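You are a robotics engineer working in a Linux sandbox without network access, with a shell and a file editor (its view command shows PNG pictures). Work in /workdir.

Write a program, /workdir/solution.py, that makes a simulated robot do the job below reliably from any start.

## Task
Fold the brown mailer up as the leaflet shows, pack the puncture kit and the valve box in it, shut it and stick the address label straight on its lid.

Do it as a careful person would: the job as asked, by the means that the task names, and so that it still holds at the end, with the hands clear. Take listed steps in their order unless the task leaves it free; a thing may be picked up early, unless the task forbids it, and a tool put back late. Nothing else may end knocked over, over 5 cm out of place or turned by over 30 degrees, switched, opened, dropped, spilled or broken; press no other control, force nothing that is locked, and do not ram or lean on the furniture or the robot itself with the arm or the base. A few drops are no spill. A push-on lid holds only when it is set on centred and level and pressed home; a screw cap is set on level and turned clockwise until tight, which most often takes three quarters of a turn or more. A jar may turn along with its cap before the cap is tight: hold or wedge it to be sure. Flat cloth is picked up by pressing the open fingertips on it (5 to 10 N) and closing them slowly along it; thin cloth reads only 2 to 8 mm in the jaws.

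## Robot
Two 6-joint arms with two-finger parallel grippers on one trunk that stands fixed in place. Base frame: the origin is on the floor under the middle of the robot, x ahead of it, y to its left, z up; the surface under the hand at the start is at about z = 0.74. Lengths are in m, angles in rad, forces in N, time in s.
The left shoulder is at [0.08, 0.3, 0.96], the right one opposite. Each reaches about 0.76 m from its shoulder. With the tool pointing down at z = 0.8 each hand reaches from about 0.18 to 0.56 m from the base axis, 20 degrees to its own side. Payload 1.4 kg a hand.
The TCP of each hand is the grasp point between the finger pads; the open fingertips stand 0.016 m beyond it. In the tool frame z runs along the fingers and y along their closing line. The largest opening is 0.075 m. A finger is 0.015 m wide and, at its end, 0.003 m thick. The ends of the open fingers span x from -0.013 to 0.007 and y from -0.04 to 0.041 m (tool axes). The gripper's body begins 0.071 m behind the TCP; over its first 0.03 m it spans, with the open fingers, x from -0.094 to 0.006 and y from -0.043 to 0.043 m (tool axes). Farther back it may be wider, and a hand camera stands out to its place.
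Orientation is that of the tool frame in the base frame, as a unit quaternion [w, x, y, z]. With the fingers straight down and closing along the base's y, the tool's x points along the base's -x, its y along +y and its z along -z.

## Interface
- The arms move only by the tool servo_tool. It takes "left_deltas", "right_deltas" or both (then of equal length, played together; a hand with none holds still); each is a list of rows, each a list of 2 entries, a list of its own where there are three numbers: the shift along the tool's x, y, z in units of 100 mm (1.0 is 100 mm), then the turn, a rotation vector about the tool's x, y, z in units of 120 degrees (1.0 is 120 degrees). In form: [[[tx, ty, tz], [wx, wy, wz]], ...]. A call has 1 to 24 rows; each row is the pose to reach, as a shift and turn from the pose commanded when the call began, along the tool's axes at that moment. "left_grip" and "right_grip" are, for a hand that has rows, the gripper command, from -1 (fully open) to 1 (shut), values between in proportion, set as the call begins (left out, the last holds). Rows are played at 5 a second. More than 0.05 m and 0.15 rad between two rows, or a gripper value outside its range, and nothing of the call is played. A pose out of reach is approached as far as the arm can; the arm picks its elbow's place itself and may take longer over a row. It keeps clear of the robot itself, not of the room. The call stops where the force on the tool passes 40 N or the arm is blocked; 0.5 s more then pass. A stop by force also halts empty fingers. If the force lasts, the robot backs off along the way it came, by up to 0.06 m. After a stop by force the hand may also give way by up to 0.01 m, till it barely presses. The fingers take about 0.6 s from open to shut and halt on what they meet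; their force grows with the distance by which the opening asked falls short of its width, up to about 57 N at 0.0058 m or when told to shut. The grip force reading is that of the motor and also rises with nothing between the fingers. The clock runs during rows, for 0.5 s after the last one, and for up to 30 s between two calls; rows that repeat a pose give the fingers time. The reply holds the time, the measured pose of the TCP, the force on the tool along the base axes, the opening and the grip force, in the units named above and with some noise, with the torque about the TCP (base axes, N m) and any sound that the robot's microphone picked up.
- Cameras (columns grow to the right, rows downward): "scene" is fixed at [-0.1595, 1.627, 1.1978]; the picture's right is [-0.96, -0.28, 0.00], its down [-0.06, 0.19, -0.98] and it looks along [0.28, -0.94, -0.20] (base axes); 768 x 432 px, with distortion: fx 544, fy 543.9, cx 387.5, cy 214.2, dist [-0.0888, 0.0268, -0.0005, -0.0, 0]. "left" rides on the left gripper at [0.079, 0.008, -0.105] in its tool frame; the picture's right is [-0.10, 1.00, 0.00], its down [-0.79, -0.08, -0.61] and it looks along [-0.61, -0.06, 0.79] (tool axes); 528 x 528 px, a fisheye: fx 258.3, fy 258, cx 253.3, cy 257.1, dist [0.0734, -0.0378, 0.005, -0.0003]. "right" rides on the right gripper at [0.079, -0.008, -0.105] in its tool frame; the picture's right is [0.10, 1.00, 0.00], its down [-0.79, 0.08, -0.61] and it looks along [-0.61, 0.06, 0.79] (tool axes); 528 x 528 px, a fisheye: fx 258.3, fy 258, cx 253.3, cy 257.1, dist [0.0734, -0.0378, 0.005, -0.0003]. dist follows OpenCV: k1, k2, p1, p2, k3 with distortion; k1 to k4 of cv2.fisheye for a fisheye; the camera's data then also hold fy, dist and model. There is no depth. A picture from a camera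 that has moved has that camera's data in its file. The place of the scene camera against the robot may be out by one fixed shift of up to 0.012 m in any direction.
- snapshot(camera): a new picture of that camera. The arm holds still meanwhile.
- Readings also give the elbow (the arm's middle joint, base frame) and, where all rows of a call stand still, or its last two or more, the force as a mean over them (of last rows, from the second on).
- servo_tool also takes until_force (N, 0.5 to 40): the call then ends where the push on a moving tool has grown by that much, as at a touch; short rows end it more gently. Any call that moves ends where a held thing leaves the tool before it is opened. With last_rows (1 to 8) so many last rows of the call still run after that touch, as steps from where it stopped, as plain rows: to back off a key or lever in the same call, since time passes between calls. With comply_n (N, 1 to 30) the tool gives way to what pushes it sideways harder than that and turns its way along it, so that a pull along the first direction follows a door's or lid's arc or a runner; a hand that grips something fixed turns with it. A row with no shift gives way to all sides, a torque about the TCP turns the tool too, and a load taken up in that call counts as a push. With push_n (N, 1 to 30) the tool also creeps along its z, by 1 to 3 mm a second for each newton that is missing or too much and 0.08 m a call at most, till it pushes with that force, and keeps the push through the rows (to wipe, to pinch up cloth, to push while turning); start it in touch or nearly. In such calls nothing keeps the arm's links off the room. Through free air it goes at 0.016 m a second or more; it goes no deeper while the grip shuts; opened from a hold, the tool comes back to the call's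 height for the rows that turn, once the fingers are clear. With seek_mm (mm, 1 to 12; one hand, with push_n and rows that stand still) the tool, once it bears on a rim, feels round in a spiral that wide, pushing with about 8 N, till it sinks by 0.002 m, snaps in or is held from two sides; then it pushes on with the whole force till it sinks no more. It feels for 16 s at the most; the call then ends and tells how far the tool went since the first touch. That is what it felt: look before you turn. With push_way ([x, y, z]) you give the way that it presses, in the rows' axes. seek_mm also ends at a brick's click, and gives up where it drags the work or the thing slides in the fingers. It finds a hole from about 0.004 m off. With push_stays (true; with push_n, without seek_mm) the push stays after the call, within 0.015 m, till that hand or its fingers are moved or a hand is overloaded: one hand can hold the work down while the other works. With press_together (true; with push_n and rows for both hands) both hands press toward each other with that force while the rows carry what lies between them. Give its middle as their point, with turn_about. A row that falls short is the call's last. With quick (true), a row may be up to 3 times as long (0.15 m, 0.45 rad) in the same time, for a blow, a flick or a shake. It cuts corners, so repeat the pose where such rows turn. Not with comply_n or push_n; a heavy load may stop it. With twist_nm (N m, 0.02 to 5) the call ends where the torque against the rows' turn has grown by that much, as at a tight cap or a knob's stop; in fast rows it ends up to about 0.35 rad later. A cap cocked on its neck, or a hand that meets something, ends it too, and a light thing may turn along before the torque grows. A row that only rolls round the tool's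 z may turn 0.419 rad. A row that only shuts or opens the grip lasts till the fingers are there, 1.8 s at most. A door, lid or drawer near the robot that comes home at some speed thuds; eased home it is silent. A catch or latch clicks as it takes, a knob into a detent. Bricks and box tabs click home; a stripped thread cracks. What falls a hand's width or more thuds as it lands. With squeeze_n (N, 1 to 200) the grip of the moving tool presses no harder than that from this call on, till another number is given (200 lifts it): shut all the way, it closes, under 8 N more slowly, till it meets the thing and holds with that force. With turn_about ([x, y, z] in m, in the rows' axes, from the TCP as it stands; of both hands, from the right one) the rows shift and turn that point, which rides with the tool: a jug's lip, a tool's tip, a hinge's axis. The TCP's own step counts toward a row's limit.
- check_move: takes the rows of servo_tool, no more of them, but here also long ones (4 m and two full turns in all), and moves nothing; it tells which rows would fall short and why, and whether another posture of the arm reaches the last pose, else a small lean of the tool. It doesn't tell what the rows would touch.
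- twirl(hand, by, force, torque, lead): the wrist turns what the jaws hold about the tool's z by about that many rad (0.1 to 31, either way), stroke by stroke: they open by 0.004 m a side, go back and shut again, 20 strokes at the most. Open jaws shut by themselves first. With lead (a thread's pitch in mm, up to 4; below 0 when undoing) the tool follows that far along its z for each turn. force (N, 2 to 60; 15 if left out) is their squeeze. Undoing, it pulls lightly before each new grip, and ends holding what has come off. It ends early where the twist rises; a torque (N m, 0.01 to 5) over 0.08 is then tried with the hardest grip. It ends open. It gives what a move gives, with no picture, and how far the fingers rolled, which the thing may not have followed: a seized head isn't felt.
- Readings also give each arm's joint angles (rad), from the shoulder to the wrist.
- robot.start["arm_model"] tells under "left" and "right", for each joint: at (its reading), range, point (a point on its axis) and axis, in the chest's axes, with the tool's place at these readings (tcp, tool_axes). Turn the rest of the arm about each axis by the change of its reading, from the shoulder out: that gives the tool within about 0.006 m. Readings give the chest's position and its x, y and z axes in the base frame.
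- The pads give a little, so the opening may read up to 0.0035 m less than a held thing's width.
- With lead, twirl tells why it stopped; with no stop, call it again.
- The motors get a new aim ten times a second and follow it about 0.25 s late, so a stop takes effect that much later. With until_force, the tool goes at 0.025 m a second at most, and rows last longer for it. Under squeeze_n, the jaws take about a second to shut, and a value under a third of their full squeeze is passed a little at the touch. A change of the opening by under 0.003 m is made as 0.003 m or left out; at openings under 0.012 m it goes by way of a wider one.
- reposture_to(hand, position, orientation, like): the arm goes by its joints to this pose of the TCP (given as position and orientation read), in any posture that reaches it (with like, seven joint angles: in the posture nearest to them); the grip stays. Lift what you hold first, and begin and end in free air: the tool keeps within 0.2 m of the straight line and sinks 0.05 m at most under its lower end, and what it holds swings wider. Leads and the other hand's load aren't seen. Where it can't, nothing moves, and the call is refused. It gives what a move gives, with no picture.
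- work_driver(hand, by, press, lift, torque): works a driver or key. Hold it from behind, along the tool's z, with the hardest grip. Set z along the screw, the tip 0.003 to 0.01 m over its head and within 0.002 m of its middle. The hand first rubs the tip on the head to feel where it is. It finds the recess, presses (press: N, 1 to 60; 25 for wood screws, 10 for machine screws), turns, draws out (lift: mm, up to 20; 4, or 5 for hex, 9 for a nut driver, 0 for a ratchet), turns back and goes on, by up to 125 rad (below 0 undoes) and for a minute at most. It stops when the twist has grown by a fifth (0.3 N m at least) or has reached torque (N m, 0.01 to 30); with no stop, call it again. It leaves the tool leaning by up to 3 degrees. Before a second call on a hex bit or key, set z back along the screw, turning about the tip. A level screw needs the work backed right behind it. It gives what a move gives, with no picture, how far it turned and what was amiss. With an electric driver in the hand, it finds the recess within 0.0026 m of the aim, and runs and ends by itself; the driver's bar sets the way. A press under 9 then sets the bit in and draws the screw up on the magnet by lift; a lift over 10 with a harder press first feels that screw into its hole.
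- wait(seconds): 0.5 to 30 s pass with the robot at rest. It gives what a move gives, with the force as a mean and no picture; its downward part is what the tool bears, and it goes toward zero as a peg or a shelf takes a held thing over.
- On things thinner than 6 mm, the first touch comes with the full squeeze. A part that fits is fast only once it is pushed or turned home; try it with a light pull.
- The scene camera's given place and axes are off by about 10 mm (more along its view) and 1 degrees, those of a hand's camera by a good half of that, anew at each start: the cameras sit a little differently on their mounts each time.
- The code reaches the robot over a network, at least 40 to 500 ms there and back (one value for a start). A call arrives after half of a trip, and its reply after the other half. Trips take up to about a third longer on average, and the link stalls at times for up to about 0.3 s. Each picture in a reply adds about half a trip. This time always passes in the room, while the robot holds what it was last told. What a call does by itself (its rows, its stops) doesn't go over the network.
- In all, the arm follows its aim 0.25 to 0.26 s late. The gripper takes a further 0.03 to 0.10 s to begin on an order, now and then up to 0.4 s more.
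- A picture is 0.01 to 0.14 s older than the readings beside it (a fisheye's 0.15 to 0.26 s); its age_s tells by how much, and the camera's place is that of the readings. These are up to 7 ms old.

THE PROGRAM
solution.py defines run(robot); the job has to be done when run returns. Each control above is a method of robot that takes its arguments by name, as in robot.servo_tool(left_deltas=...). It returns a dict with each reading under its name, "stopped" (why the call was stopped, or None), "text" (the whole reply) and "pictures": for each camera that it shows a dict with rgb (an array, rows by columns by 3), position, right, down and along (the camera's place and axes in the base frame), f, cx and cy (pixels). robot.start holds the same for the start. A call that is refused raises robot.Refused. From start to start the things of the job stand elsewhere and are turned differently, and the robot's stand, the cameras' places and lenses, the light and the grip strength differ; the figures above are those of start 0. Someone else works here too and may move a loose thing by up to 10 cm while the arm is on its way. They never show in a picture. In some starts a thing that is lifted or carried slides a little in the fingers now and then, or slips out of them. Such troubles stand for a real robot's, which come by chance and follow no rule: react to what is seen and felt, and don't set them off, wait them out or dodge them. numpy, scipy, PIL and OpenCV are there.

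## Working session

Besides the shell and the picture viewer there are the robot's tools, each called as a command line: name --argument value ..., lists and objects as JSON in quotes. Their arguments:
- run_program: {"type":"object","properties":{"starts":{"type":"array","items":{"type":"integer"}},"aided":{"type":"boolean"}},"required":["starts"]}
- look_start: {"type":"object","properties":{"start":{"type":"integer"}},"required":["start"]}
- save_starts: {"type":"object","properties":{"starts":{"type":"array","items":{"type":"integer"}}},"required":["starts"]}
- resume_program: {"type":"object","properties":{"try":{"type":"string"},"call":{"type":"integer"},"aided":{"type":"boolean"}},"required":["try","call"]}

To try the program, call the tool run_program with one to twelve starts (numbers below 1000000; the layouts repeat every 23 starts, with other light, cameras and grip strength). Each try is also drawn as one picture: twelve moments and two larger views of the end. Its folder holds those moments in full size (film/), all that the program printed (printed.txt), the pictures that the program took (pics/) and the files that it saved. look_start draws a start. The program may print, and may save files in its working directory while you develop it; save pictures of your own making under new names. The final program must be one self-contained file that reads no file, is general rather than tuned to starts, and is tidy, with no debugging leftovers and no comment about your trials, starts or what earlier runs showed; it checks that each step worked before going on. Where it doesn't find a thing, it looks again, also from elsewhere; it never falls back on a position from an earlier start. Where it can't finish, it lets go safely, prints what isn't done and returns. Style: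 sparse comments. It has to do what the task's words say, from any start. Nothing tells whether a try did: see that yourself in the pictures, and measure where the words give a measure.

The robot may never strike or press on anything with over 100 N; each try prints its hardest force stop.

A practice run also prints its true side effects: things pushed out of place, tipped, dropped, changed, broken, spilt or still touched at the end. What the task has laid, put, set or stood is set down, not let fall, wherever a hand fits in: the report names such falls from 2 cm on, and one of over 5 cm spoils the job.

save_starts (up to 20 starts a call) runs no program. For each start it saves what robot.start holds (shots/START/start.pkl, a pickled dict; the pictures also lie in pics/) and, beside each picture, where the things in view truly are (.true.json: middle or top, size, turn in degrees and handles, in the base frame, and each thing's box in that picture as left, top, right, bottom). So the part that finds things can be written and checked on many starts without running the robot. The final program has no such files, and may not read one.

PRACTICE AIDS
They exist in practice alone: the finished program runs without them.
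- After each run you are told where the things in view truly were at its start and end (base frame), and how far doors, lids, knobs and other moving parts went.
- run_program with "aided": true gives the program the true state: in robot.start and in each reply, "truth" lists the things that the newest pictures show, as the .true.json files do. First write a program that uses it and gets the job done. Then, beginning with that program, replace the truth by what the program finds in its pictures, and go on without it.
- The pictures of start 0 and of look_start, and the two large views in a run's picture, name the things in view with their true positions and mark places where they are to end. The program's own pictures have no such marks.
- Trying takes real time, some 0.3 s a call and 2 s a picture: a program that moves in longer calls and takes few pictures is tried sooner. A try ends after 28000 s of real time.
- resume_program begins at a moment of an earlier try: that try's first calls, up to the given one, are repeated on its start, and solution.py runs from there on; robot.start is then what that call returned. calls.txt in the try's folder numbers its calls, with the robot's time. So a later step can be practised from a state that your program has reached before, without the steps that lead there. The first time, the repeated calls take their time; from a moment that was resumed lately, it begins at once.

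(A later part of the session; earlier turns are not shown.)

```bash
cd /workdir/dev; cat p5_steps.py | head -400
```

```text
# ---------------------------------------------------------------- the steps

class Side:
    """Poses for work at one side of the mailer: the jaws close along u, which runs outward; lengths in mm."""

    def __init__(self, out, flip, along, pitch):
        self.turn, self.flip, self.along, self.pitch = rz(rad(out)), flip, along, pitch

    def key(self, u, z, lean, gap=0, push=(0, 0), finger=1):
        """The end of the outer finger (or, with -1, the inner) at (u, z), the hand leaning outward."""
        R = self.turn @ tool(90 * self.flip, self.pitch, lean * self.flip)
        corner = R @ vec(6 * np.sign(self.pitch), -finger * self.flip * gap / 2, 0) * MM
        tip = self.turn @ vec(u, self.along, z) * MM - corner
        return Key(tip, R, gap * MM, wrench(self.turn @ vec(push[0], 0, push[1]), corner))


def sides(out, alongs, pitches=(-20, -10, 0, 10, 20, 30)):
    return [Side(out, *way) for way in product((1, -1), alongs, pitches)]


def slack(key):
    return key._replace(push=SLACK)


def with_parts(name):
    return [part for part in NAMES if MOVES_WITH[INDEX[part], INDEX[name]]]


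class Press(Hold):
    """A fingertip presses on the card."""

    def __init__(self, states, points, force, height=CARD):
        ways = [stylus((*point, height), R, -force * UP) for point in points for R in TILTS]
        keys = pick(stacked(ways), (slice(None), None))
        self.offer(ways, keys, states, 2 * from_card(hand_balls(*keys[:3]), states, skip=3)[:, 0] - MM, len(ways))

    def take(self, job, arm, seat):
        job.approach(arm, slack(seat)._replace(tip=seat.tip + 10 * MM * UP))
        job.follow(arm, [slack(seat), seat], 0.02)
        job.eyes.moved()

    def release(self, job, arm, seat):
        job.leave(arm, -0.03 * arm.aim[1][:, 2])


class Pinch(Hold):
    """A standing panel is pinched from above; if a wall is named, that is then stood upright."""

    def __init__(self, states, name, points, force=0, wall=None, squeeze=22):
        self.name, self.wall, self.force, self.squeeze = name, wall, force, squeeze
        self.after = {wall: 88} if wall else {}
        ways, state = list(product(points, (1, -1), (-55, -45, -30, -15, 0, 15, 30, 45, 55))), states[0]
        upright = self.stood(state, 90)
        keys = stacked([stacked([self.at(way, state, 40, 36), self.at(way, state, 0, 36), self.at(way, upright, press=force)]) for way in ways])
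        centres = hand_balls(*keys[:3])
        room = np.minimum(from_card(centres[:, :2], [state], [name], skip=3).min(1), from_card(centres[:, 2], states[1:] + [upright], [name], skip=3))
        self.offer(ways, keys, [state, state, upright], 2 * room - 1e-4 * np.abs([way[2] for way in ways]), len(ways))

    def stood(self, state, angle):
        return bent(state, **{self.wall: angle}) if self.wall else state

    def at(self, way, state, off=0, gap=CARD, press=0, lift=0):
        (x, y), flip, pitch = way
        shape, along = local_shape(state), rz(rad(pitch)) @ vec(0, -np.sign(y), 0)
        R = shape.R[INDEX[self.name]] @ np.array([np.cross(flip * UP, along), flip * UP, along]).T
        return Key(shape.at(self.name, x, y + off * np.sign(y)) + (lift * MM - TABLE) * UP, R, gap * MM, wrench(-press * UP))

    def grip(self, job, arm, way):
        job.approach(arm, self.at(way, job.state, 40, 36))
        job.follow(arm, [self.at(way, job.state, 0, 36)], 0.04)
        job.body.settle(arm)
        job.squeeze(arm, self.squeeze)
        job.eyes.moved(3 * MM, 3)

    def take(self, job, arm, way, upright=89):
        self.grip(job, arm, way)
        if self.wall:
            angles = np.linspace(job.eyes.angle(self.wall), upright, 3)
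            job.follow(arm, [self.at(way, self.stood(job.state, angle), press=3) for angle in angles], 0.03, 1)
            job.eyes.expect(3, **{self.wall: upright})
        else:
            job.follow(arm, [self.at(way, job.state, press=self.force)], 0.03, 1)

    def release(self, job, arm, way):
        job.follow(arm, [self.at(way, job.state)], 0.03, 1)
        job.unclasp(arm, 40)
        job.follow(arm, [self.at(way, job.state, 45, 40)], 0.05)
        job.eyes.expect(**{self.wall or self.name: None})
        job.eyes.moved(2 * MM, 1)

    def do(self, job, arm, way, seat):
        self.take(job, arm, way, 93)
        job.dwell(2)
        self.release(job, arm, way)


def handle(states, force=0):
    return Pinch(states, "front", [(x, -88) for x in (-45, -25, 0, 25, 45)], force, "front")


class Slide:
    """A fingertip of each hand bears on the flat card and takes it along a way."""
    POINTS = {"base": [(x, y) for x in (-62, 62) for y in (-42, 42)], "back": [(-45, 90), (45, 90)],
              "lid": [(x, y) for x in (-50, 50) for y in (150, 212)],
              "outer_l": [(-115, -35), (-115, 35)], "outer_r": [(115, -35), (115, 35)]}
    LEANS = np.array([tool(*a) for a in product(range(-90, 91, 30), (-15, 0, 20, 35), (-25, 0, 25))])

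    def __init__(self, room, state, poses):
        self.poses = poses
        flat = [name for name in self.POINTS if (np.abs(state[3:-1][MOVES_WITH[INDEX[name]][1:]]) < rad(10)).all()]
        points = vec(*[(*point, CARD) for name in flat for point in self.POINTS[name]])
        if state[2 + INDEX["lid"]] > rad(60):
            points = vec(*product((-68, 68), (-46, 46), [TOP]))
        some, found = poses[np.linspace(0, len(poses) - 1, 5).astype(int)], []
        for arm in room.body.arms:
            keys = self.keys(arm, points[:, None, None], self.LEANS[:, None], some)
            ease, centres = ease_at(room, arm, keys, some)
            ease = np.minimum(ease, 2 * room.on_table(centres[..., 0, :])).min(-1)
            ease = np.minimum(ease, 0.03) - 0.03 * (1 + self.LEANS[:, 2, 2])
            k = np.repeat(np.arange(len(points)), 12), np.argsort(-ease, 1)[:, :12].ravel()
            card = 2 * from_card(hand_balls(keys.tip[k], keys.R[k], 0.0), [state], skip=3).min(-1) + 4 * MM
            found.append((points[k[0]], self.LEANS[k[1]], np.minimum(ease[k], card), centres[k]))
        left, right = found
        lever = norm(left[0][:, None] - right[0]) * MM
        score = np.minimum(np.minimum.outer(left[2], right[2]), (lever - 0.13) / 2)
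        for j in np.argsort(-score.max(0)):
            score[:, j] = np.min([score[:, j]] + [apart(left[3][:, k], right[3][j, k]) for k in range(len(some))], 0)
        best = np.unravel_index(room.swayed(score).argmax(), score.shape)
        self.score, self.seats = score[best], [(hand[0][k], hand[1][k]) for hand, k in zip(found, best)]

    @staticmethod
    def keys(arm, point, lean, poses):
        """The hand keeps its bearing to the arm while the card turns under it."""
        reach = placed(Key(point * MM, DOWN, 0, 0), poses)[0] - foot(arm.side)
        return stylus(point, rz(np.arctan2(reach[..., 1], reach[..., 0]) - poses[..., 2]) @ lean, -9 * UP)

    def do(self, job):
        arms = job.body.arms
        # The hand that reaches farther across goes first.
        order = sorted(zip(arms, self.seats), key=lambda pair: pair[0].side * placed(self.keys(pair[0], *pair[1], job.state[:3]), job.state)[0][1])
        job.park(order[1][0])
        for arm, seat in order:
            key = self.keys(arm, *seat, job.state[:3])
            job.approach(arm, slack(key)._replace(tip=key.tip + 10 * MM * UP))
        poses = self.poses + np.linspace(1, 0, len(self.poses))[:, None] * wrap(job.state[:3] - self.poses[0])
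        tracks = {arm: placed(self.keys(arm, *seat, poses), poses) for arm, seat in zip(arms, self.seats)}

        def both(rows, lift, press, drag, speed):
            job.body.play({arm: [(tips[k] + lift * UP, R[k], wrench(drag * unit(np.gradient(tips, axis=0))[k] - press * UP)) for k in rows]
                           for arm, (tips, R) in tracks.items()}, speed)

        both([0], 0, 0, 0, 0.02)
        both([0], 0, 9, 0, 0.02)
        job.eyes.moved(8 * MM, 4, poses[-1])
        both(range(len(poses)), 0, 9, 4, 0.06)
        both([-1], 0, 0, 0, 0.03)
        both([-1], 0.02, 0, 0, 0.04)


class Carry:
    """The mailer is dragged along a way by its front wall."""

    def __init__(self, room, state, poses):
        self.poses, self.hold, self.score = poses, handle([state]), -np.inf
        some = poses[np.linspace(0, len(poses) - 1, 7).astype(int)]
        for arm in room.body.arms:
            ease = np.min([self.hold.ease(room, arm, self.hold.keys, pose)[0].min(1) for pose in some], 0)
            ease = np.minimum(np.minimum(ease, self.hold.merit), 0.03) - 1e-4 * np.abs([way[0][0] for way in self.hold.ways])
            if ease.max() > self.score:
                self.score, self.arm, self.way = ease.max(), arm, self.hold.ways[ease.argmax()]

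    def do(self, job):
        job.park(job.room.other(self.arm))
        self.hold.grip(job, self.arm, self.way)
        poses = self.poses + np.linspace(1, 0, len(self.poses))[:, None] * wrap(job.state[:3] - self.poses[0])
        key = self.hold.at(self.way, job.state, lift=5)
        job.eyes.moved(4 * MM, 3, poses[-1])
        job.body.play({self.arm: list(zip(*placed(key, poses)))}, 0.06)
        self.hold.release(job, self.arm, self.way)


class Prise(Step):
    """One fingertip stands on the card while the other, squeezing a flat panel's edge, swings it up till the crease sets."""
    name, hinge, length = "front", 61.5, 55
    spots = [(0.4, 0.04, -55), (0.4, 0.02, -130), (0.38, 0.15, -45), (0.37, 0.14, -145), (0.48, 0.05, 5), (0.48, 0.05, 35),
             (0.48, 0.04, 150), (0.48, 0.04, 178)]

    def __init__(self, state, angle):
        self.angle, self.after = angle, {"front": spring_back(angle)}
        self.rest = max(0, deg(state[2 + INDEX["front"]]))
        ways = sides(-90, (-60, -35, 35, 60), (-10, 0, 10, 20))
        keys = stacked([stacked(self.path(way)[3::2] + self.path(way)[-1:]) for way in ways])
        room = 8 * MM + 2 * from_card(hand_balls(*keys[:3]), [state], with_parts("front"), skip=6).min(-1)
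        self.offer(ways, keys, [state] * 5, np.minimum(room, ENOUGH) - 1e-4 * np.abs([way.pitch for way in ways]))

    def path(self, way):
        foot = vec(self.hinge + self.length * np.cos(rad(self.rest)) - 70, CARD)
        key = partial(way.key, lean=2.4, gap=75, finger=-1)
        drop = self.length * np.sin(rad(self.rest))
        keys = [key(foot[0], 13 + drop), key(*foot), key(*foot)._replace(push=wrench(-10 * UP)), key(*foot, push=(0, -28))]
        keys[-1].push[1] *= 0.75
        for angle in np.linspace(self.rest, self.angle, 7):
            span = vec(self.hinge, 0) + self.length * polar(angle) - foot
            lean = np.arcsin(drop / norm(span)) - np.arctan2(span[1], span[0])
            keys.append(way.key(*foot, deg(lean), np.sqrt(span @ span - drop ** 2), (-6, -28), -1))
        return keys

    def do(self, job, arm, way, seat):
        keys = self.path(way)
        job.approach(arm, keys[0])
        job.follow(arm, keys[1:4], 0.02)
        job.follow(arm, keys[3:4], 0.02, 1, squeeze_n=16, rest=6)
        for part in (keys[4:7], keys[7:9], keys[9:]):
            job.follow(arm, part, 0.01, 1)
        job.follow(arm, [keys[-1]._replace(push=keys[-1].push / 3)], 0.02, -1, squeeze_n=200)
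        job.leave(arm)


def finger_skin():
    """Points on a finger, from the end of its gripping face; y runs toward its back."""
    up = np.arange(0, 57, 2.0)
    back, thick = np.interp(up, (0, 22, 36, 56), (5, 16, 27, 56)), np.interp(up, (0, 16, 32, 56), (3, 5.5, 10, 20))
    return np.vstack([np.c_[x, y, -up] for x, share in ((6 + 0 * up, 1), (3 - back / 2, 1), (-back, 0.6)) for y in (0 * up, share * thick)]) * MM


SKIN = finger_skin()


def spring_back(angle):
    return 0.6 * (angle - 12)


def strain(ease):
    return np.exp(-np.maximum(ease, -0.05) / 0.006)


def easiest_paths(ease, turning):
    """For each tilt at the middle key: the cost of the easiest run of tilts through all keys, and that run."""
    cost, middle = strain(ease), ease.shape[1] // 2
    total, runs = cost[:, middle].copy(), [np.arange(len(ease))]
    for columns in (range(middle), range(ease.shape[1] - 1, middle, -1)):
        so_far, came = 0, []
        for k in columns:
            options = so_far + cost[:, k] + (turning[k].T if k < middle else turning[k - 1])
            came.append(options.argmin(1))
            so_far = options.min(1)
        total += so_far
        runs.reverse()
        for step in came[::-1]:
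            runs.append(step[runs[-1]])
    return total, np.transpose(runs)


class Fold(Step):
    """A fingertip pushes a panel round its crease from behind. A route lists (angle, x, y, force), with places on the flat blank."""

    def __init__(self, state, name, touched, routes, seats, press, gap=0.0, dwell=6):
        self.name, self.touched, self.gap, self.dwell, self.angle = name, touched, gap, dwell, routes[0][-1][0]
        self.angles = np.linspace(deg(state[2 + INDEX[name]]), self.angle, 8)
        self.states = [self.bent(state, angle) for angle in self.angles]
        usable = np.abs(TILTS[:, 2, 1]) > (0.3 if gap else -1)
        turns, self.tilts = TURNS[usable][:, usable], TILTS[usable]
        self.turning = np.where(turns < rad(37), 0.08 * turns, 1e6)
        self.routes = [self.follow(np.transpose([np.interp(self.angles, *np.transpose(route)[[0, k]]) for k in (1, 2, 3)]))
                       for route in routes]
        self.hold, self.after = self.holder(seats, press), {name: max(spring_back(self.angles[-1]) + 5, self.angles[0])}

    def holder(self, seats, press):
        return Press(self.states, seats, press)

    def bent(self, state, angle):
        return bent(state, **{self.name: angle})

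    def leading(self, state, lead):
        return 1 + lead

    def touch(self, shape, point, normal):
        """Where the pushing finger's end is when it bears on the card at or beside the point, and by how much it leads the rest."""
        R = self.tilts
        lower = -np.sign(R[:, 2, 1] + 1e-9)[:, None] * R[..., 1]
        skin = SKIN[:, :1] * R[:, None, :, 0] + SKIN[:, 1:2] * lower[:, None] + SKIN[:, 2:] * R[:, None, :, 2]
        if not self.gap:
            skin = np.concatenate([skin, skin - 2 * SKIN[:, 1:2] * lower[:, None]], 1)
        upper = np.resize(SKIN[:, 2], skin.shape[1]) < -0.02
        end, lead, some = np.tile(point, (len(R), 1)), np.zeros(len(R)), np.arange(len(R))
        for share in (0.8, 0.8, 0.8, 1):
            depth = np.full(skin[some].shape[:2], -0.03)
            for k in map(INDEX.get, self.touched):
                local = (end[some, None] + skin[some] - shape.t[k]) @ shape.R[k]
                depth = np.maximum(depth, np.where(beyond_outline(k, local[..., :2]) < 0, local[..., 2] + CARD / 2 * MM, -1))
            sunk = np.maximum(depth.max(1), -6 * MM)
            end[some] -= sunk[:, None] * normal
            lead[some] = depth[:, ~upper].max(1) - depth[:, upper].max(1)
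            lack = np.maximum(TABLE - end[some, 2] - skin[some, :, 2].min(1), 0)
            end[some] += (share * lack / R[some, 2, 2])[:, None] * R[some, :, 2]
            some = some[lack > 0]
        return end, lower, lead

    def follow(self, marks):
        """For each tilt of the hand: keys that just touch the card, how well they do, and the way in."""
        R, keys, merit, gap = self.tilts, [], [], np.full(len(self.tilts), self.gap)
        for state, (x, y, force) in zip(self.states, marks):
            shape = local_shape(state)
            k = min(map(INDEX.get, self.touched), key=lambda k: beyond_outline(k, vec(x, y) * MM))
            point, normal = shape.at(NAMES[k], x, y), shape.R[k][:, 2]
            end, lower, lead = self.touch(shape, point, normal)
            tip = end - self.gap / 2 * lower - TABLE * UP
            slant = np.minimum(R[..., 2] @ normal, 0)
            push = force * (1 + slant ** 2)[:, None] * unit(normal - slant[:, None] * R[..., 2])
            keys.append(Key(tip, R, gap, np.stack([push, np.cross(self.gap / 2 * lower, push)], 1)))
            centres = hand_balls(tip, R, gap)
            body = card_distance(shape, centres[:, FINGERS:] + TABLE * UP) - RADII[FINGERS:centres.shape[1]]
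            overlap = -beyond_outline(k, ((end - shape.t[k]) @ shape.R[k])[:, :2])
            merit.append(np.min([8 * MM + 2 * from_card(centres, [state], self.touched, skip=3), 4 * MM + 2 * body.min(1),
                                 0.1 * (slant + 0.95), 8 * MM + 3 * overlap,
                                 0.05 + (end - point) @ normal, self.leading(state, lead)], 0))
            if len(keys) == 1:
                away = tip - 0.012 * (R[..., 2] + normal)
                away[:, 2] = np.maximum(away[:, 2], np.minimum(tip[:, 2] + 8 * MM, 0.025))
        sweeps = np.array([self.sweep(keys[k:k + 2], merit[k:k + 2], self.states[k:k + 2]) for k in range(len(keys) - 1)])
        return Key(*(np.swapaxes(a, 0, 1) for a in stacked(keys))), np.transpose(merit), away, sweeps

    def sweep(self, keys, merit, states):
        """For each pair of tilts at two keys: the room that the hand has on its way from one to the other."""
        room, shape = np.full(self.turning.shape, 0.05), local_shape(np.mean(states, 0))
        i, j = np.nonzero((self.turning < 1) & (merit[0][:, None] > 0) & (merit[1] > 0))
        a, b = (hand_balls(*key[:3]) + TABLE * UP for key in keys)
        radii = RADII[:a.shape[1]]
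        near = [card_distance(shape, centres, self.touched) - radii for centres in (a, b)]
        pair, ball = np.nonzero((near[0][i] + near[1][j] < norm(a[i] - b[j]) + 0.01) & (norm(a[i] - b[j]) > 0.025))
        for t in (0.25, 0.5, 0.75):
            distance = card_distance(shape, (1 - t) * a[i[pair], ball] + t * b[j[pair], ball], self.touched) - radii[ball]
            np.minimum.at(room, (i[pair], j[pair]), 8 * MM + 2 * distance)
        return room

    def candidates(self, room, arm, pose):
        found, columns = [], np.arange(len(self.states))
        for keys, merit, away, sweeps in self.routes:
            ease, centres = self.ease(room, arm, keys, pose)
            ease = np.minimum(ease, merit)
            cost, runs = easiest_paths(np.minimum(ease, 0.03), self.turning + strain(sweeps))
            for run in runs[np.argsort(cost)[:8]]:
                least = min(ease[run, columns].min(), sweeps[columns[:-1], run[:-1], run[1:]].min())
                found.append((min(least, ENOUGH) + 0.2 * least - 5e-4 * self.turning[run[1:], run[:-1]].sum() / 0.08,
                              arm, (pick(keys, (run, columns)), away[run[0]]), centres[run, columns]))
        return found

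    def do(self, job, arm, way, seat):
        keys = [pick(way[0], k) for k in range(len(self.states))]
        outside = slack(keys[0])._replace(tip=way[1])
        low = self.gap and keys[0].tip[2] < 0.02
        job.approach(arm, outside)
        if low:
            job.follow(arm, [outside._replace(tip=np.r_[outside.tip[:2], keys[0].tip[2]], push=wrench(-UP))], 0.02)
        job.follow(arm, [keys[0]._replace(push=keys[0].push / 2 - wrench(2 * UP * low))], 0.02)
        job.bear(arm, keys[1:] + keys[-1:])
        job.dwell(self.dwell)
        job.eyes.expect(12, **self.after)
        job.follow(arm, [slack(key) for key, angle in zip(keys, self.angles) if angle > spring_back(self.angles[-1]) - 20][::-1], 0.08)
        job.leave(arm, -0.04 * arm.aim[1][:, 2])


class Front(Fold):
    spots = Prise.spots

    def __init__(self, state, angle):
        routes = [[(0, x, -108, 4), (60, x, -106, 4.5), (angle, x, -103, 5)] for x in (-35, 35)]
        super().__init__(state, "front", with_parts("front"), routes, list(product((-45, -20, 0, 20, 45), (10, 35))), 24, 0.03, 4)


class Tilt(Fold):
    """With the back wall held down, the base is swung up: that opens the way to get behind the wall."""
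    spots = Prise.spots

    def __init__(self, state, angle):
        routes = [[(0, x, -108, 1.5), (30, x, -106, 1.5), (angle, x, -100, 1.5)] for x in (-35, 35)]
        super().__init__(state, "back", with_parts("front"), routes, list(product((-50, -25, 0, 25, 50), (88, 98))), 20, 0.03, 4)
        self.after["rock"] = self.after["back"]

    def bent(self, state, angle):
        return bent(state, back=angle, rock=angle)


class Flatten(Step):
    """A mailer that has come to rest on its back wall is tipped back onto its base."""
    name, after, need = "rock", {"rock": 0}, 0.008

    def __init__(self, state):
        states = [bent(state, rock=share * deg(state[-1])) for share in (1, 1, 0.5, 0)]
        ways = list(product(product((-50, 0, 50), (0, 25)), TILTS[TILTS[:, 2, 2] < -0.8]))
        shapes = list(map(local_shape, states))
        keys = stacked([stacked([stylus((shape.at("base", *point, off) - TABLE * UP) / MM, R) for shape, off in zip(shapes, (18, 2, 2, 3))])
                        for point, R in ways])
        centres = hand_balls(*keys[:3])
        room = np.min([from_card(centres[:, k], [s], skip=3) for k, s in enumerate(states)], 0)
        self.offer([pick(keys, k) for k in range(len(ways))], keys, states, 2 * room, 200)

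    def do(self, job, arm, way, seat):
```

```bash
cd /workdir/dev; cat p5_steps.py | tail -n +401
```

```text
        job.approach(arm, pick(way, 0))
        job.follow(arm, [pick(way, k) for k in (1, 2, 3)], 0.03)
        job.leave(arm)


class Back(Fold):
    need, spots = 0.009, Prise.spots

    def __init__(self, state, angle):
        routes = [[(30, s * 90, 168, 1.5), (60, s * 80, 160, 1.5), (95, s * 45, 158, 1.7), (125, s * 15, 140, 2.5), (145, s * 5, 107, 6), (angle, s * 5, 105, 8)]
                  for s in (-1, 1)]
        super().__init__(state, "back", ["back", "lid", "wing_l", "wing_r"], routes, list(product((-125, -112, 112, 125), (-30, -12))), 17, dwell=20)
        # So far over, the ears bear on the side walls and bend back.
        self.after.update(back_ear_l=-25, back_ear_r=-25)


class Ear(Fold):
    """An ear is pushed low down and with the very fingertip, or its wall would bend instead."""
    need = 0.014

    def __init__(self, state, name, angle):
        self.wall = NAMES[PARENT[INDEX[name]]]
        x, y = 123 * (1 if name.endswith("_r") else -1), 75 * (1 if self.wall == "back" else -1)
        route = [(0, x, y, 1), (80, x, 1.05 * y, 1.3), (angle, x, y, 1.5)]
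        super().__init__(state, name, [name], [route], list(product((-45, -20, 0, 20, 45), (-30, 0, 25))), 12, dwell=3)
        self.after[self.wall] = deg(self.states[-1][2 + INDEX[self.wall]])

    def bent(self, state, angle):
        return bent(state, **{self.name: angle, self.wall: deg(state[2 + INDEX[self.wall]]) - 6 * np.sin(rad(min(angle, 90)))})

    def leading(self, state, lead):
        return np.maximum(0.012 + 2 * lead, 0.009 + 0.2 * lead) + 0.04 * np.sin(state[2 + INDEX[self.name]]) ** 4


class Wing(Fold):
    """A lid wing is pushed round while the other hand pinches the tuck flap."""
    spots = [(0.36, 0.03, -92)]

    def __init__(self, state, name, angle):
        s = 1 if name.endswith("_r") else -1
        super().__init__(state, name, [name], [[(0, s * 106, y, 2.5), (angle, s * 108, y, 3)] for y in (190, 205)], [(s * 25, 250), (s * 45, 250)], 6, dwell=8)

    def holder(self, seats, press):
        return Pinch(self.states[:1], "tuck", seats, press, squeeze=30)


class Roll(Step):
    """The side is swung up by its end; with the jaws astride it, the inner wall is turned down and pinched home."""
    # Outer, top and inner crease angles; the hand's lean; the jaws' gap; the force.
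    RISE = ((5, 6, 5, 42, 0, 1), (14, 16, 10, 42, 0, 2), (30, 23, 11, 42, 10, 2), (50, 21, 9, 42, 30, 2), (70, 18, 7, 42, 50, 2),
            (90, 18, 7, 42, 66, 3), (92, 36, 13, 38, 68, 4))
    OVER = ((91, 61, 13, 24, 66, 4), (90, 80, 23, 14, 58, 4), (90, 91, 42, 7, 47, 4), (90, 92, 58, 2, 35, 4), (90, 92, 70, 0, 26, 3))
    spots = [(0.42, 0.04, -90), (0.42, 0.16, -90), (0.38, 0.275, -68), (0.47, 0.18, -60)]

    def __init__(self, state, end):
        self.name, parts = "inner" + end, [name + end for name in ("outer", "top", "inner")]
        self.rest = [deg(state[2 + INDEX[part]]) for part in parts]
        self.flat, self.sprung, marks = self.rest[0] < 9, sum(self.rest) > 120, np.array(self.RISE + self.OVER)
        self.marks = marks[marks[:, :3].sum(1) > (200 if self.sprung else sum(self.rest) + 5)]
        self.first = (*self.rest, *(np.interp(sum(self.rest), marks[:, :3].sum(1), marks[:, k]) for k in (3, 4)), 0)
        ways, some = sides(0 if end == "_r" else 180, (-15, -5, 5), range(-30, 41, 10)), self.marks[::-2]
        keys = stacked([stacked(self.under(way)[1:2] + [self.at(way, *mark) for mark in some]) for way in ways])
        room = 8 * MM + 2 * from_card(hand_balls(*keys[:3]), [state], parts + ["front_ear" + end, "back_ear" + end], skip=6).min(-1)
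        states = [bent(state, front=90, **dict(zip(parts, mark))) for mark in (self.rest, *some)]
        self.offer(ways, keys, states, np.minimum(room, ENOUGH) - 1e-4 * np.abs([way.pitch for way in ways]))
        self.hold, self.after = handle([state] + states, 12), dict.fromkeys(parts, 88)

    def under(self, way):
        if self.flat:
            return [way.key(216, 14, 38), way.key(210, 3, 38), way.key(187, 3, 38)]
        if self.sprung:
            # The outer finger stands the wall up again.
            points = [vec(83.2, CARD / 2) + 42 * polar(angle) + np.interp(angle, (30, 60), (9, 2)) * polar(angle - 90)
                      for angle in np.linspace(self.rest[0], 92, 4)]
            return [way.key(*point, 30, 70) for point in [points[0] + vec(4, 0) + off * polar(60) for off in (35, 0)] + points]
        return [self.at(way, *self.first, off=off) for off in (14, 8, 0)]

    def at(self, way, outer, top, inner, lean, gap, force, off=0):
        """The inner finger behind the side's end: the edge bears on the finger till the fingertip bears on the card."""
        slopes = np.cumsum((outer, top, inner))
        edge = vec(83.2, CARD / 2) + polar(slopes) @ (55.1, 6.8, 53.5) + CARD / 2 * polar(slopes[-1] - 90)
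        slope = max(slopes[-1], 99 - lean)
        point = edge - np.interp(slope, (140, 230), (13, 10)) * polar(slope) + (off + np.interp(slope, (100, 230), (2.5, 0))) * polar(slope - 90)
        return way.key(*point, lean, gap, force * polar(slope + 90), -1)

    def do(self, job, arm, way, seat):
        holder = job.room.other(arm)
        job.approach(arm, self.under(way)[0])
        job.follow(arm, self.under(way)[1:2], 0.02)
        job.follow(holder, [self.hold.at(seat, job.state, lift=34 * self.flat)], 0.04, 1)
        job.follow(arm, self.under(way)[2:], 0.02)
        job.follow(holder, [self.hold.at(seat, job.state, press=press) for press in (0, 12)], 0.03, 1)
        for mark in self.marks:
            job.follow(arm, [self.at(way, *mark)], 0.05)
        job.follow(arm, [way.key(75, 11, 0, 28, finger=0)], 0.02)
        for force, u in ((18, 77), (30, 79)):
            job.squeeze(arm, force)
            job.follow(arm, [way.key(u, 14, 0, 10, finger=0)], 0.02, 1, rest=3)
        # A light pinch that slips down the wall draws the tabs into their slots.
        job.unclasp(arm, 14)
        job.follow(arm, [way.key(79, 28, 0, 14, finger=0)], 0.03)
        job.squeeze(arm, 8)
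        job.follow(arm, [way.key(79, 28, 0, 10, (0, -12), finger=0)], 0.02, 1)
        job.follow(arm, [way.key(79, 18, 0, 10, (0, -14), finger=0)], 0.02, 1)
        job.follow(arm, [way.key(79, 18, 0, 10, finger=0)], 0.02, 1)
        job.unclasp(arm, 28)
        job.leave(arm, 60 * MM * UP)


class Seat(Step):
    """The fingertips, set across a rolled wall's top, press its tabs home."""

    def __init__(self, state, end):
        self.name, self.x = "top" + end, 79 if end == "_r" else -79
        self.after = {name + end: 90 for name in ("outer", "top", "inner")}
        ways = [tool(heading, pitch, lean) for heading, pitch, lean in product((0, 180), (-8, 0, 8), range(-40, 41, 10))]
        keys = stacked([stacked([self.at(R, 72), self.at(R, 58, 22)]) for R in ways])
        self.offer(ways, keys, [state] * 2, np.minimum(2 * from_card(hand_balls(*keys[:3]), [state], skip=3).min(1), ENOUGH)
                   - 0.01 * (1 + keys.R[:, 0, 2, 2]))

    def at(self, R, z, force=0):
        return Key(vec(self.x, -8, z) * MM, R, 0.0, wrench(-force * UP))

    def do(self, job, arm, way, seat):
        job.approach(arm, self.at(way, 70))
        job.follow(arm, [self.at(way, 58, force) for force in (0, 20)], 0.02, rest=3)
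        job.leave(arm)


class Move(Step):
    """A small box is taken by its long sides and set down at one of the spots (centre, axes, cost), given in the mailer's frame."""
    need, LIFT = 0.008, 19

    def __init__(self, state, name, block, spots, height, pitches):
        self.name, self.block, self.height = name, block, height
        self.lying = self.spot(state, *block.pose)
        ways = list(product(spots, (0, 180), pitches, (0, -12)))
        keys = stacked([stacked([self.at_start(way, 50), self.at_start(way), self.at_end(way, height), self.at_end(way, wider=8)]) for way in ways])
        room = 6 * MM + 2 * from_card(hand_balls(*keys[:3]), [state], skip=3).min(1)
        self.offer(ways, keys, [state] * 4, np.minimum(room, 0.03) - [way[0][2] - 1e-4 * way[3] for way in ways], len(ways))

    @staticmethod
    def spot(state, x, y, yaw, cost=0):
        return rz(-state[2]) @ vec(x - state[0], y - state[1], 8 * MM), rz(yaw - state[2]), cost

    def key(self, way, centre, R, gap, push=0):
        pitch, along = way[2:]
        return Key(centre + R @ vec(along, 0, 6 * np.sin(rad(abs(pitch))) - 6) * MM, R @ tool(0, pitch), gap, wrench(-push * UP))

    def at_start(self, way, lift=0):
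        return self.key(way, self.lying[0] + lift * MM * UP, self.lying[1] @ rz(rad(way[1])), WIDE)

    def at_end(self, way, lift=0, wider=0, push=0):
        centre, R, _ = way[0]
        return self.key(way, centre + lift * MM * (UP - R[:, 0] / 5), R, 2 * self.block.half[1] + wider * MM, push)

    def best(self, room, pose, least=-1):
        return super().best(room.without(self.name), pose, least)

    def sight(self, job, view):
        """Find the box in a view from close by; it is to be where it is believed."""
        block, believed = find_box([view], self.name, job.room.table), job.room.blocks[self.name]
        if block is None:
            raise Missing(self.name)
        block.yaw = believed.yaw + wrap(2 * (block.yaw - believed.yaw)) / 2
        job.room.blocks[self.name] = block
        log("  sight", self.name, (block.pose - believed.pose) * (1e3, 1e3, deg(1)))  # DEV
        if travel(block.pose, believed.pose) > 0.03:
            raise Moved(self.name)
        self.block, self.lying = block, self.spot(job.state, *block.pose)

    def in_hand(self, job, arm, way, gripped):
        """The way, corrected for where along the jaws the box now sits; gripped is the view when they shut on it."""
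        view, block = job.eyes.view(arm, cargo=True), copy(self.block)
        view.p, view.R = gripped.p, gripped.R
        share = block.trace(view, box_colour(view, self.name), 0.05, (20, 12, 8, 5, 3), 2 * MM)
        slid = (block.centre - self.block.centre) @ rz(self.block.yaw + rad(way[1]))[:, 0] / MM
        log("  in hand", share, slid)  # DEV
        if abs(arm.gap - 2 * block.half[1]) > 8 * MM:
            raise Missing(self.name)
        return way[:3] + (way[3] - slid * (share > 0.5),)

    def do(self, job, arm, way, seat):
        self.sight(job, job.approach(arm, self.at_start(way, 50)))
        job.follow(arm, [self.at_start(way, 30)], 0.04)
        job.body.settle(arm)
        job.follow(arm, [self.at_start(way)], 0.04)
        job.body.settle(arm)
        job.squeeze(arm, 9)
        if abs(arm.gap - 2 * self.block.half[1]) > 6 * MM:
            raise Missing(self.name)
        gripped = job.eyes.view(arm)
        arm.cargo = (job.room.blocks.pop(self.name).frame() - arm.aim[0]) @ arm.aim[1]
        job.follow(arm, [self.at_start(way, self.LIFT)], 0.04, 1)
        job.room.go(arm, *placed(self.at_end(way, self.height), job.state))
        job.body.settle(arm)
        way = self.in_hand(job, arm, way, gripped)
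        job.look(arm)
        job.follow(arm, [self.at_end(way, self.height - 5)], 0.03, 1)
        job.body.settle(arm, within=1.5 * MM)
        job.follow(arm, [self.at_end(way, 10), self.at_end(way, push=2)], 0.04, 1)
        job.unclasp(arm, arm.gap / MM + 9)
        centre, R = placed(Key(*way[0][:2], 0, 0), job.state)
        job.room.blocks[self.name] = Block(*centre[:2], np.arctan2(R[1, 0], R[0, 0]), 2 * self.block.half)
        job.follow(arm, [self.at_end(way, max(self.height, 50), 9)], 0.05)
        job.unclasp(arm, 75)
        self.sight(job, job.eyes.view(arm))


class Pack(Move):
    """A box goes into one half of the mailer, the hand leaning off the side wall and the lid."""
    spots = [(0.42, 0.08, -90)]

    def __init__(self, state, name, block, x):
        super().__init__(state, name, block, [(vec(x, 4, 15) * MM, rz(np.pi / 2) @ rx(rad(-10 * np.sign(x))), 0)], 80, (20, 25, 30, 35))


class Crease(Pinch):
    """The tuck flap is pinched and swung forward, bearing down on the lid to keep the mailer in place."""
    spots = Wing.spots

    def __init__(self, state, angle):
        self.name, self.wall, self.squeeze, self.after = "tuck", None, 30, {"lid": 0, "tuck": spring_back(angle) + 6}
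        self.marks = [(deg(state[2 + INDEX["lid"]]) * (1 - t) - 8 * t, deg(state[2 + INDEX["tuck"]]) * (1 - t) + angle * t) for t in np.linspace(0, 1, 6)]
        ways = list(product([(x, 256) for x in (-20, 0, 20)], (1, -1), range(-40, 41, 10)))
        states = [state] + [bent(state, lid=lid, tuck=tuck) for lid, tuck in self.marks[1::2]]
        keys = stacked([stacked([self.at(way, state, 40, 36)] + [self.at(way, s, press=4) for s in states[1:]]) for way in ways])
        centres = hand_balls(*keys[:3])
        room = np.min([from_card(centres[:, k], [s], ["tuck"], skip=3) for k, s in enumerate(states)], 0)
        self.offer(ways, keys, states, 2 * room - 1e-4 * np.abs([way[2] for way in ways]))

    def do(self, job, arm, way, seat):
        self.grip(job, arm, way)
        states = [bent(job.state, lid=lid, tuck=tuck) for lid, tuck in self.marks]
        for state in states:
            job.follow(arm, [self.at(way, state, press=4)], 0.05, 1)
        job.dwell(3)
        job.eyes.expect(6, **self.after)
        job.follow(arm, [self.at(way, state, press=4) for state in (states[-2], job.state)], 0.05, 1)
        self.release(job, arm, way)


class Prop(Hold):
    """A fingertip stands behind the back wall."""

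    def __init__(self, states, x):
        ways = [Key(vec(x, 63 + np.abs(R[1, :2]) @ (6, 3), z) * MM, R, 0.0, SLACK) for z in (25, 40) for R in TILTS]
        keys = pick(stacked(ways), (slice(None), None))
        self.offer(ways, keys, states, 8 * MM + 2 * from_card(hand_balls(*keys[:3]), states, skip=3)[:, 0], len(ways))

    def take(self, job, arm, seat):
        job.approach(arm, seat._replace(tip=seat.tip + vec(0, 10 * MM, 0)))
        job.follow(arm, [seat._replace(push=wrench((0, -0.5, 0)))], 0.015)
        job.eyes.moved()

    def release(self, job, arm, seat):
        job.follow(arm, [seat._replace(tip=seat.tip + vec(0, 12 * MM, 0))], 0.04)


class Shut(Step):
    """With the jaws astride the lid's end, one fingertip turns the tuck flap in; then the other presses the lid home."""
    # Lid and tuck flap angles; the hand's lean; the force, outward and up.
    MARKS = ((12, 72, 0, 0.5, -1.5), (24, 85, 0, -1, -2.7), (32, 100, 0, -2, -3.3), (40, 114, 0, -2.8, -3), (50, 118, 7, -3.2, -3),
             (60, 117, 16, -3.5, -3), (68, 115, 23, -3.5, -3), (75, 112, 25, -3, -3))
    name, GAP, after = "lid", 48, {"lid": 85, "tuck": 92}
    need, spots = 0.012, [(0.35, 0.03, -95), (0.38, 0.18, -140), (0.38, -0.15, -40)]

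    def __init__(self, state, side):
        ways, self.start = sides(-90, (40 * side,), range(-30, 41, 10)), deg(state[2 + np.array([INDEX["lid"], INDEX["tuck"]])])
        marks = [(*self.start, 0), self.MARKS[3], self.MARKS[-1]]
        states = [bent(state, lid=mark[0], tuck=mark[1]) for mark in marks]
        keys = stacked([stacked([self.at(way, *mark) for mark in marks]) for way in ways])
        self.offer(ways, keys, states, ENOUGH - 1e-4 * np.abs([way.pitch for way in ways]))
        self.hold = Prop(states, 55 * side)

    def at(self, way, lid, tuck, lean, *push, off=0):
        slope = 90 - lid - tuck
        point = vec(-61.5, 56.5) + 119.7 * polar(90 - lid) + 34 * polar(slope) + (CARD / 2 + off) * polar(slope + 90)
        return way.key(*point, lean, self.GAP, push or (0, 0))

    def on_lid(self, way, lid, lean, gap, force, along=72):
        return way.key(*vec(-61.5, 56.5) + along * polar(90 - lid) + CARD / 2 * polar(180 - lid), lean, gap, (0, -force), -1)

    def do(self, job, arm, way, seat):
        job.approach(arm, self.at(way, *self.start, 0, off=14))
        job.follow(arm, [self.at(way, *self.start, 0)], 0.02)
        for lid, tuck, *rest in self.MARKS:
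            job.follow(arm, [self.at(way, max(lid, self.start[0]), max(tuck, self.start[1]), *rest)], 0.04)
        job.follow(arm, [self.on_lid(way, 76, 0, self.GAP, 4)], 0.03)
        peek()  # DEV
        job.unclasp(arm, 72)
        job.follow(arm, [self.on_lid(way, 80, 0, 72, 4), self.on_lid(way, 91, 0, 72, 8)], 0.03)
        job.dwell(5)
        job.leave(arm, 60 * MM * UP)


class Dab(Step):
    """Both fingertips press on the shut lid, at one place after another."""

    def __init__(self, state, name, points, force, gap):
        self.name, self.points, self.force, self.gap = name, points, force, gap
        ways = [tool(heading, pitch) for heading, pitch in product((90, -90), (-15, 0, 15, 30))]
        keys = stacked([stacked([self.at(R, points[0], 25), self.at(R, points[-1], 0, force)]) for R in ways])
        self.offer(ways, keys, [state] * 2, ENOUGH - 0.01 * (1 + keys.R[:, 0, 2, 2]))

    def at(self, R, point, lift, force=0):
        return stylus((*point, TOP + lift), R, -force * UP)._replace(gap=self.gap * MM)

    def do(self, job, arm, way, seat):
        job.approach(arm, self.at(way, self.points[0], 25))
        for point in self.points:
            job.follow(arm, [self.at(way, point, lift, force) for lift, force in ((9, 0), (0, 0), (0, self.force))], 0.03, rest=3)
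            job.follow(arm, [self.at(way, point, lift) for lift in (0, 9)], 0.04)
        job.leave(arm)


class Label(Step):
    """The label's free end is lifted on one finger and pinched; it is peeled off and laid down from its far end."""
    name, ACROSS, FAR, FREE = "label", 18, -58.5, 96

    def __init__(self, state, label):
        self.label, self.state = label, state
        self.hold = Press([state], [(self.ACROSS + x, y) for x in (-20, 0) for y in (5, 20)], 10, TOP)

    def at_feeder(self, way, u, z, gap=0):
        key, turn = way[0].key(u, z, way[1], gap), rz(self.label.yaw - self.state[2])
        origin = rz(-self.state[2]) @ (self.label.centre - vec(*self.state[:2], TABLE)) - 0.075 * UP
        return key._replace(tip=origin + turn @ key.tip, R=turn @ key.R)

    def at_lid(self, way, slope, lift=0, back=0, gap=0):
        """The hand with the label's far end on the lid and its chord at this slope."""
        bend = rad(90 - way[2] - slope)
        u, z = vec(self.FAR + back, TOP + lift) + self.FREE * (1 - 0.09 * bend ** 2) * polar(slope)
        key = way[0].key(u, z, way[2], gap)
        return key._replace(tip=key.tip + vec(self.ACROSS * MM, 0, 0))

    def best(self, room, pose, least=-1):
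        self.state = np.r_[pose[:3], self.state[3:]]
        ways = list(product(sides(-90, (0,), (-30, -20, -10, 0, 10, 20, 30)), (22, 30), (35, 45)))
        keys = stacked([stacked([self.at_feeder(way, 55, 63, 36), self.at_feeder(way, 0, 190), self.at_lid(way, 55), self.at_lid(way, 8)]) for way in ways])
        self.offer(ways, keys, [self.state] * 4, ENOUGH + 1e-4 * np.array([lean + laying - 75 - abs(side.pitch) for side, lean, laying in ways]))
        return super().best(room.without("feeder"), pose, least)

    def sight(self, job, arm):
        view = job.eyes.view(arm)
        share = self.label.trace(view, view.glow, 0.2, height_sd=4 * MM)
        log("  label", share, self.label.centre * 1e3, deg(self.label.yaw))  # DEV
        if share < 0.5:
            raise Missing("label")
        self.state = job.state

    def peel(self, job, arm, way):
        self.state = job.state
        job.room.go(arm, *placed(self.at_feeder(way, 68, 110, 36), self.state), 36 * MM)
        self.sight(job, arm)
        job.follow(arm, [self.at_feeder(way, 66, 85, 36)], 0.03)
        job.body.settle(arm)
        self.sight(job, arm)
        job.follow(arm, [self.at_feeder(way, 63, 66, 36), self.at_feeder(way, 55, 63, 36)], 0.02)
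        job.body.settle(arm, within=MM)
        job.follow(arm, [self.at_feeder(way, 50, 70, 36), self.at_feeder(way, 44, 84, 36)], 0.02)
        job.squeeze(arm, 10)
        job.follow(arm, [self.at_feeder(way, u, z) for u, z in ((28, 105), (15, 135), (0, 165), (0, 190))], 0.04, 1)
        arm.cargo = vec(*product((-0.038, 0, 0.038), [0], (0.02, 0.06, 0.1))) @ ry(rad(way[0].pitch))
        peek(); job.eyes.view(arm); log(TRUTH["address label"])  # DEV

    def lay(self, job, arm, way):
        slope = 90 - way[2] + 8
        job.room.go(arm, *placed(self.at_lid(way, slope, 40), job.state), speed=0.08)
        job.body.settle(arm)
        job.look(arm)
        job.follow(arm, [self.at_lid(way, slope, 8)], 0.03, 1)
        job.body.settle(arm, within=MM)
        job.follow(arm, [self.at_lid(way, angle) for angle in (slope, 45, 35, 25, 15, 8)], 0.03, 1)
        peek(); job.eyes.view(arm); log(TRUTH["address label"])  # DEV

    def perform(self, job, arm, way, seat):
        holder = job.room.other(arm)
        job.park(holder)
        self.peel(job, arm, way)
        self.lay(job, arm, way)
        self.hold.take(job, holder, seat)
        job.unclasp(arm, 16)
        job.follow(arm, [self.at_lid(way, 8, 0, back, 16) for back in (0, 50)], 0.02)
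        job.park(arm)
        self.hold.release(job, holder, seat)
```

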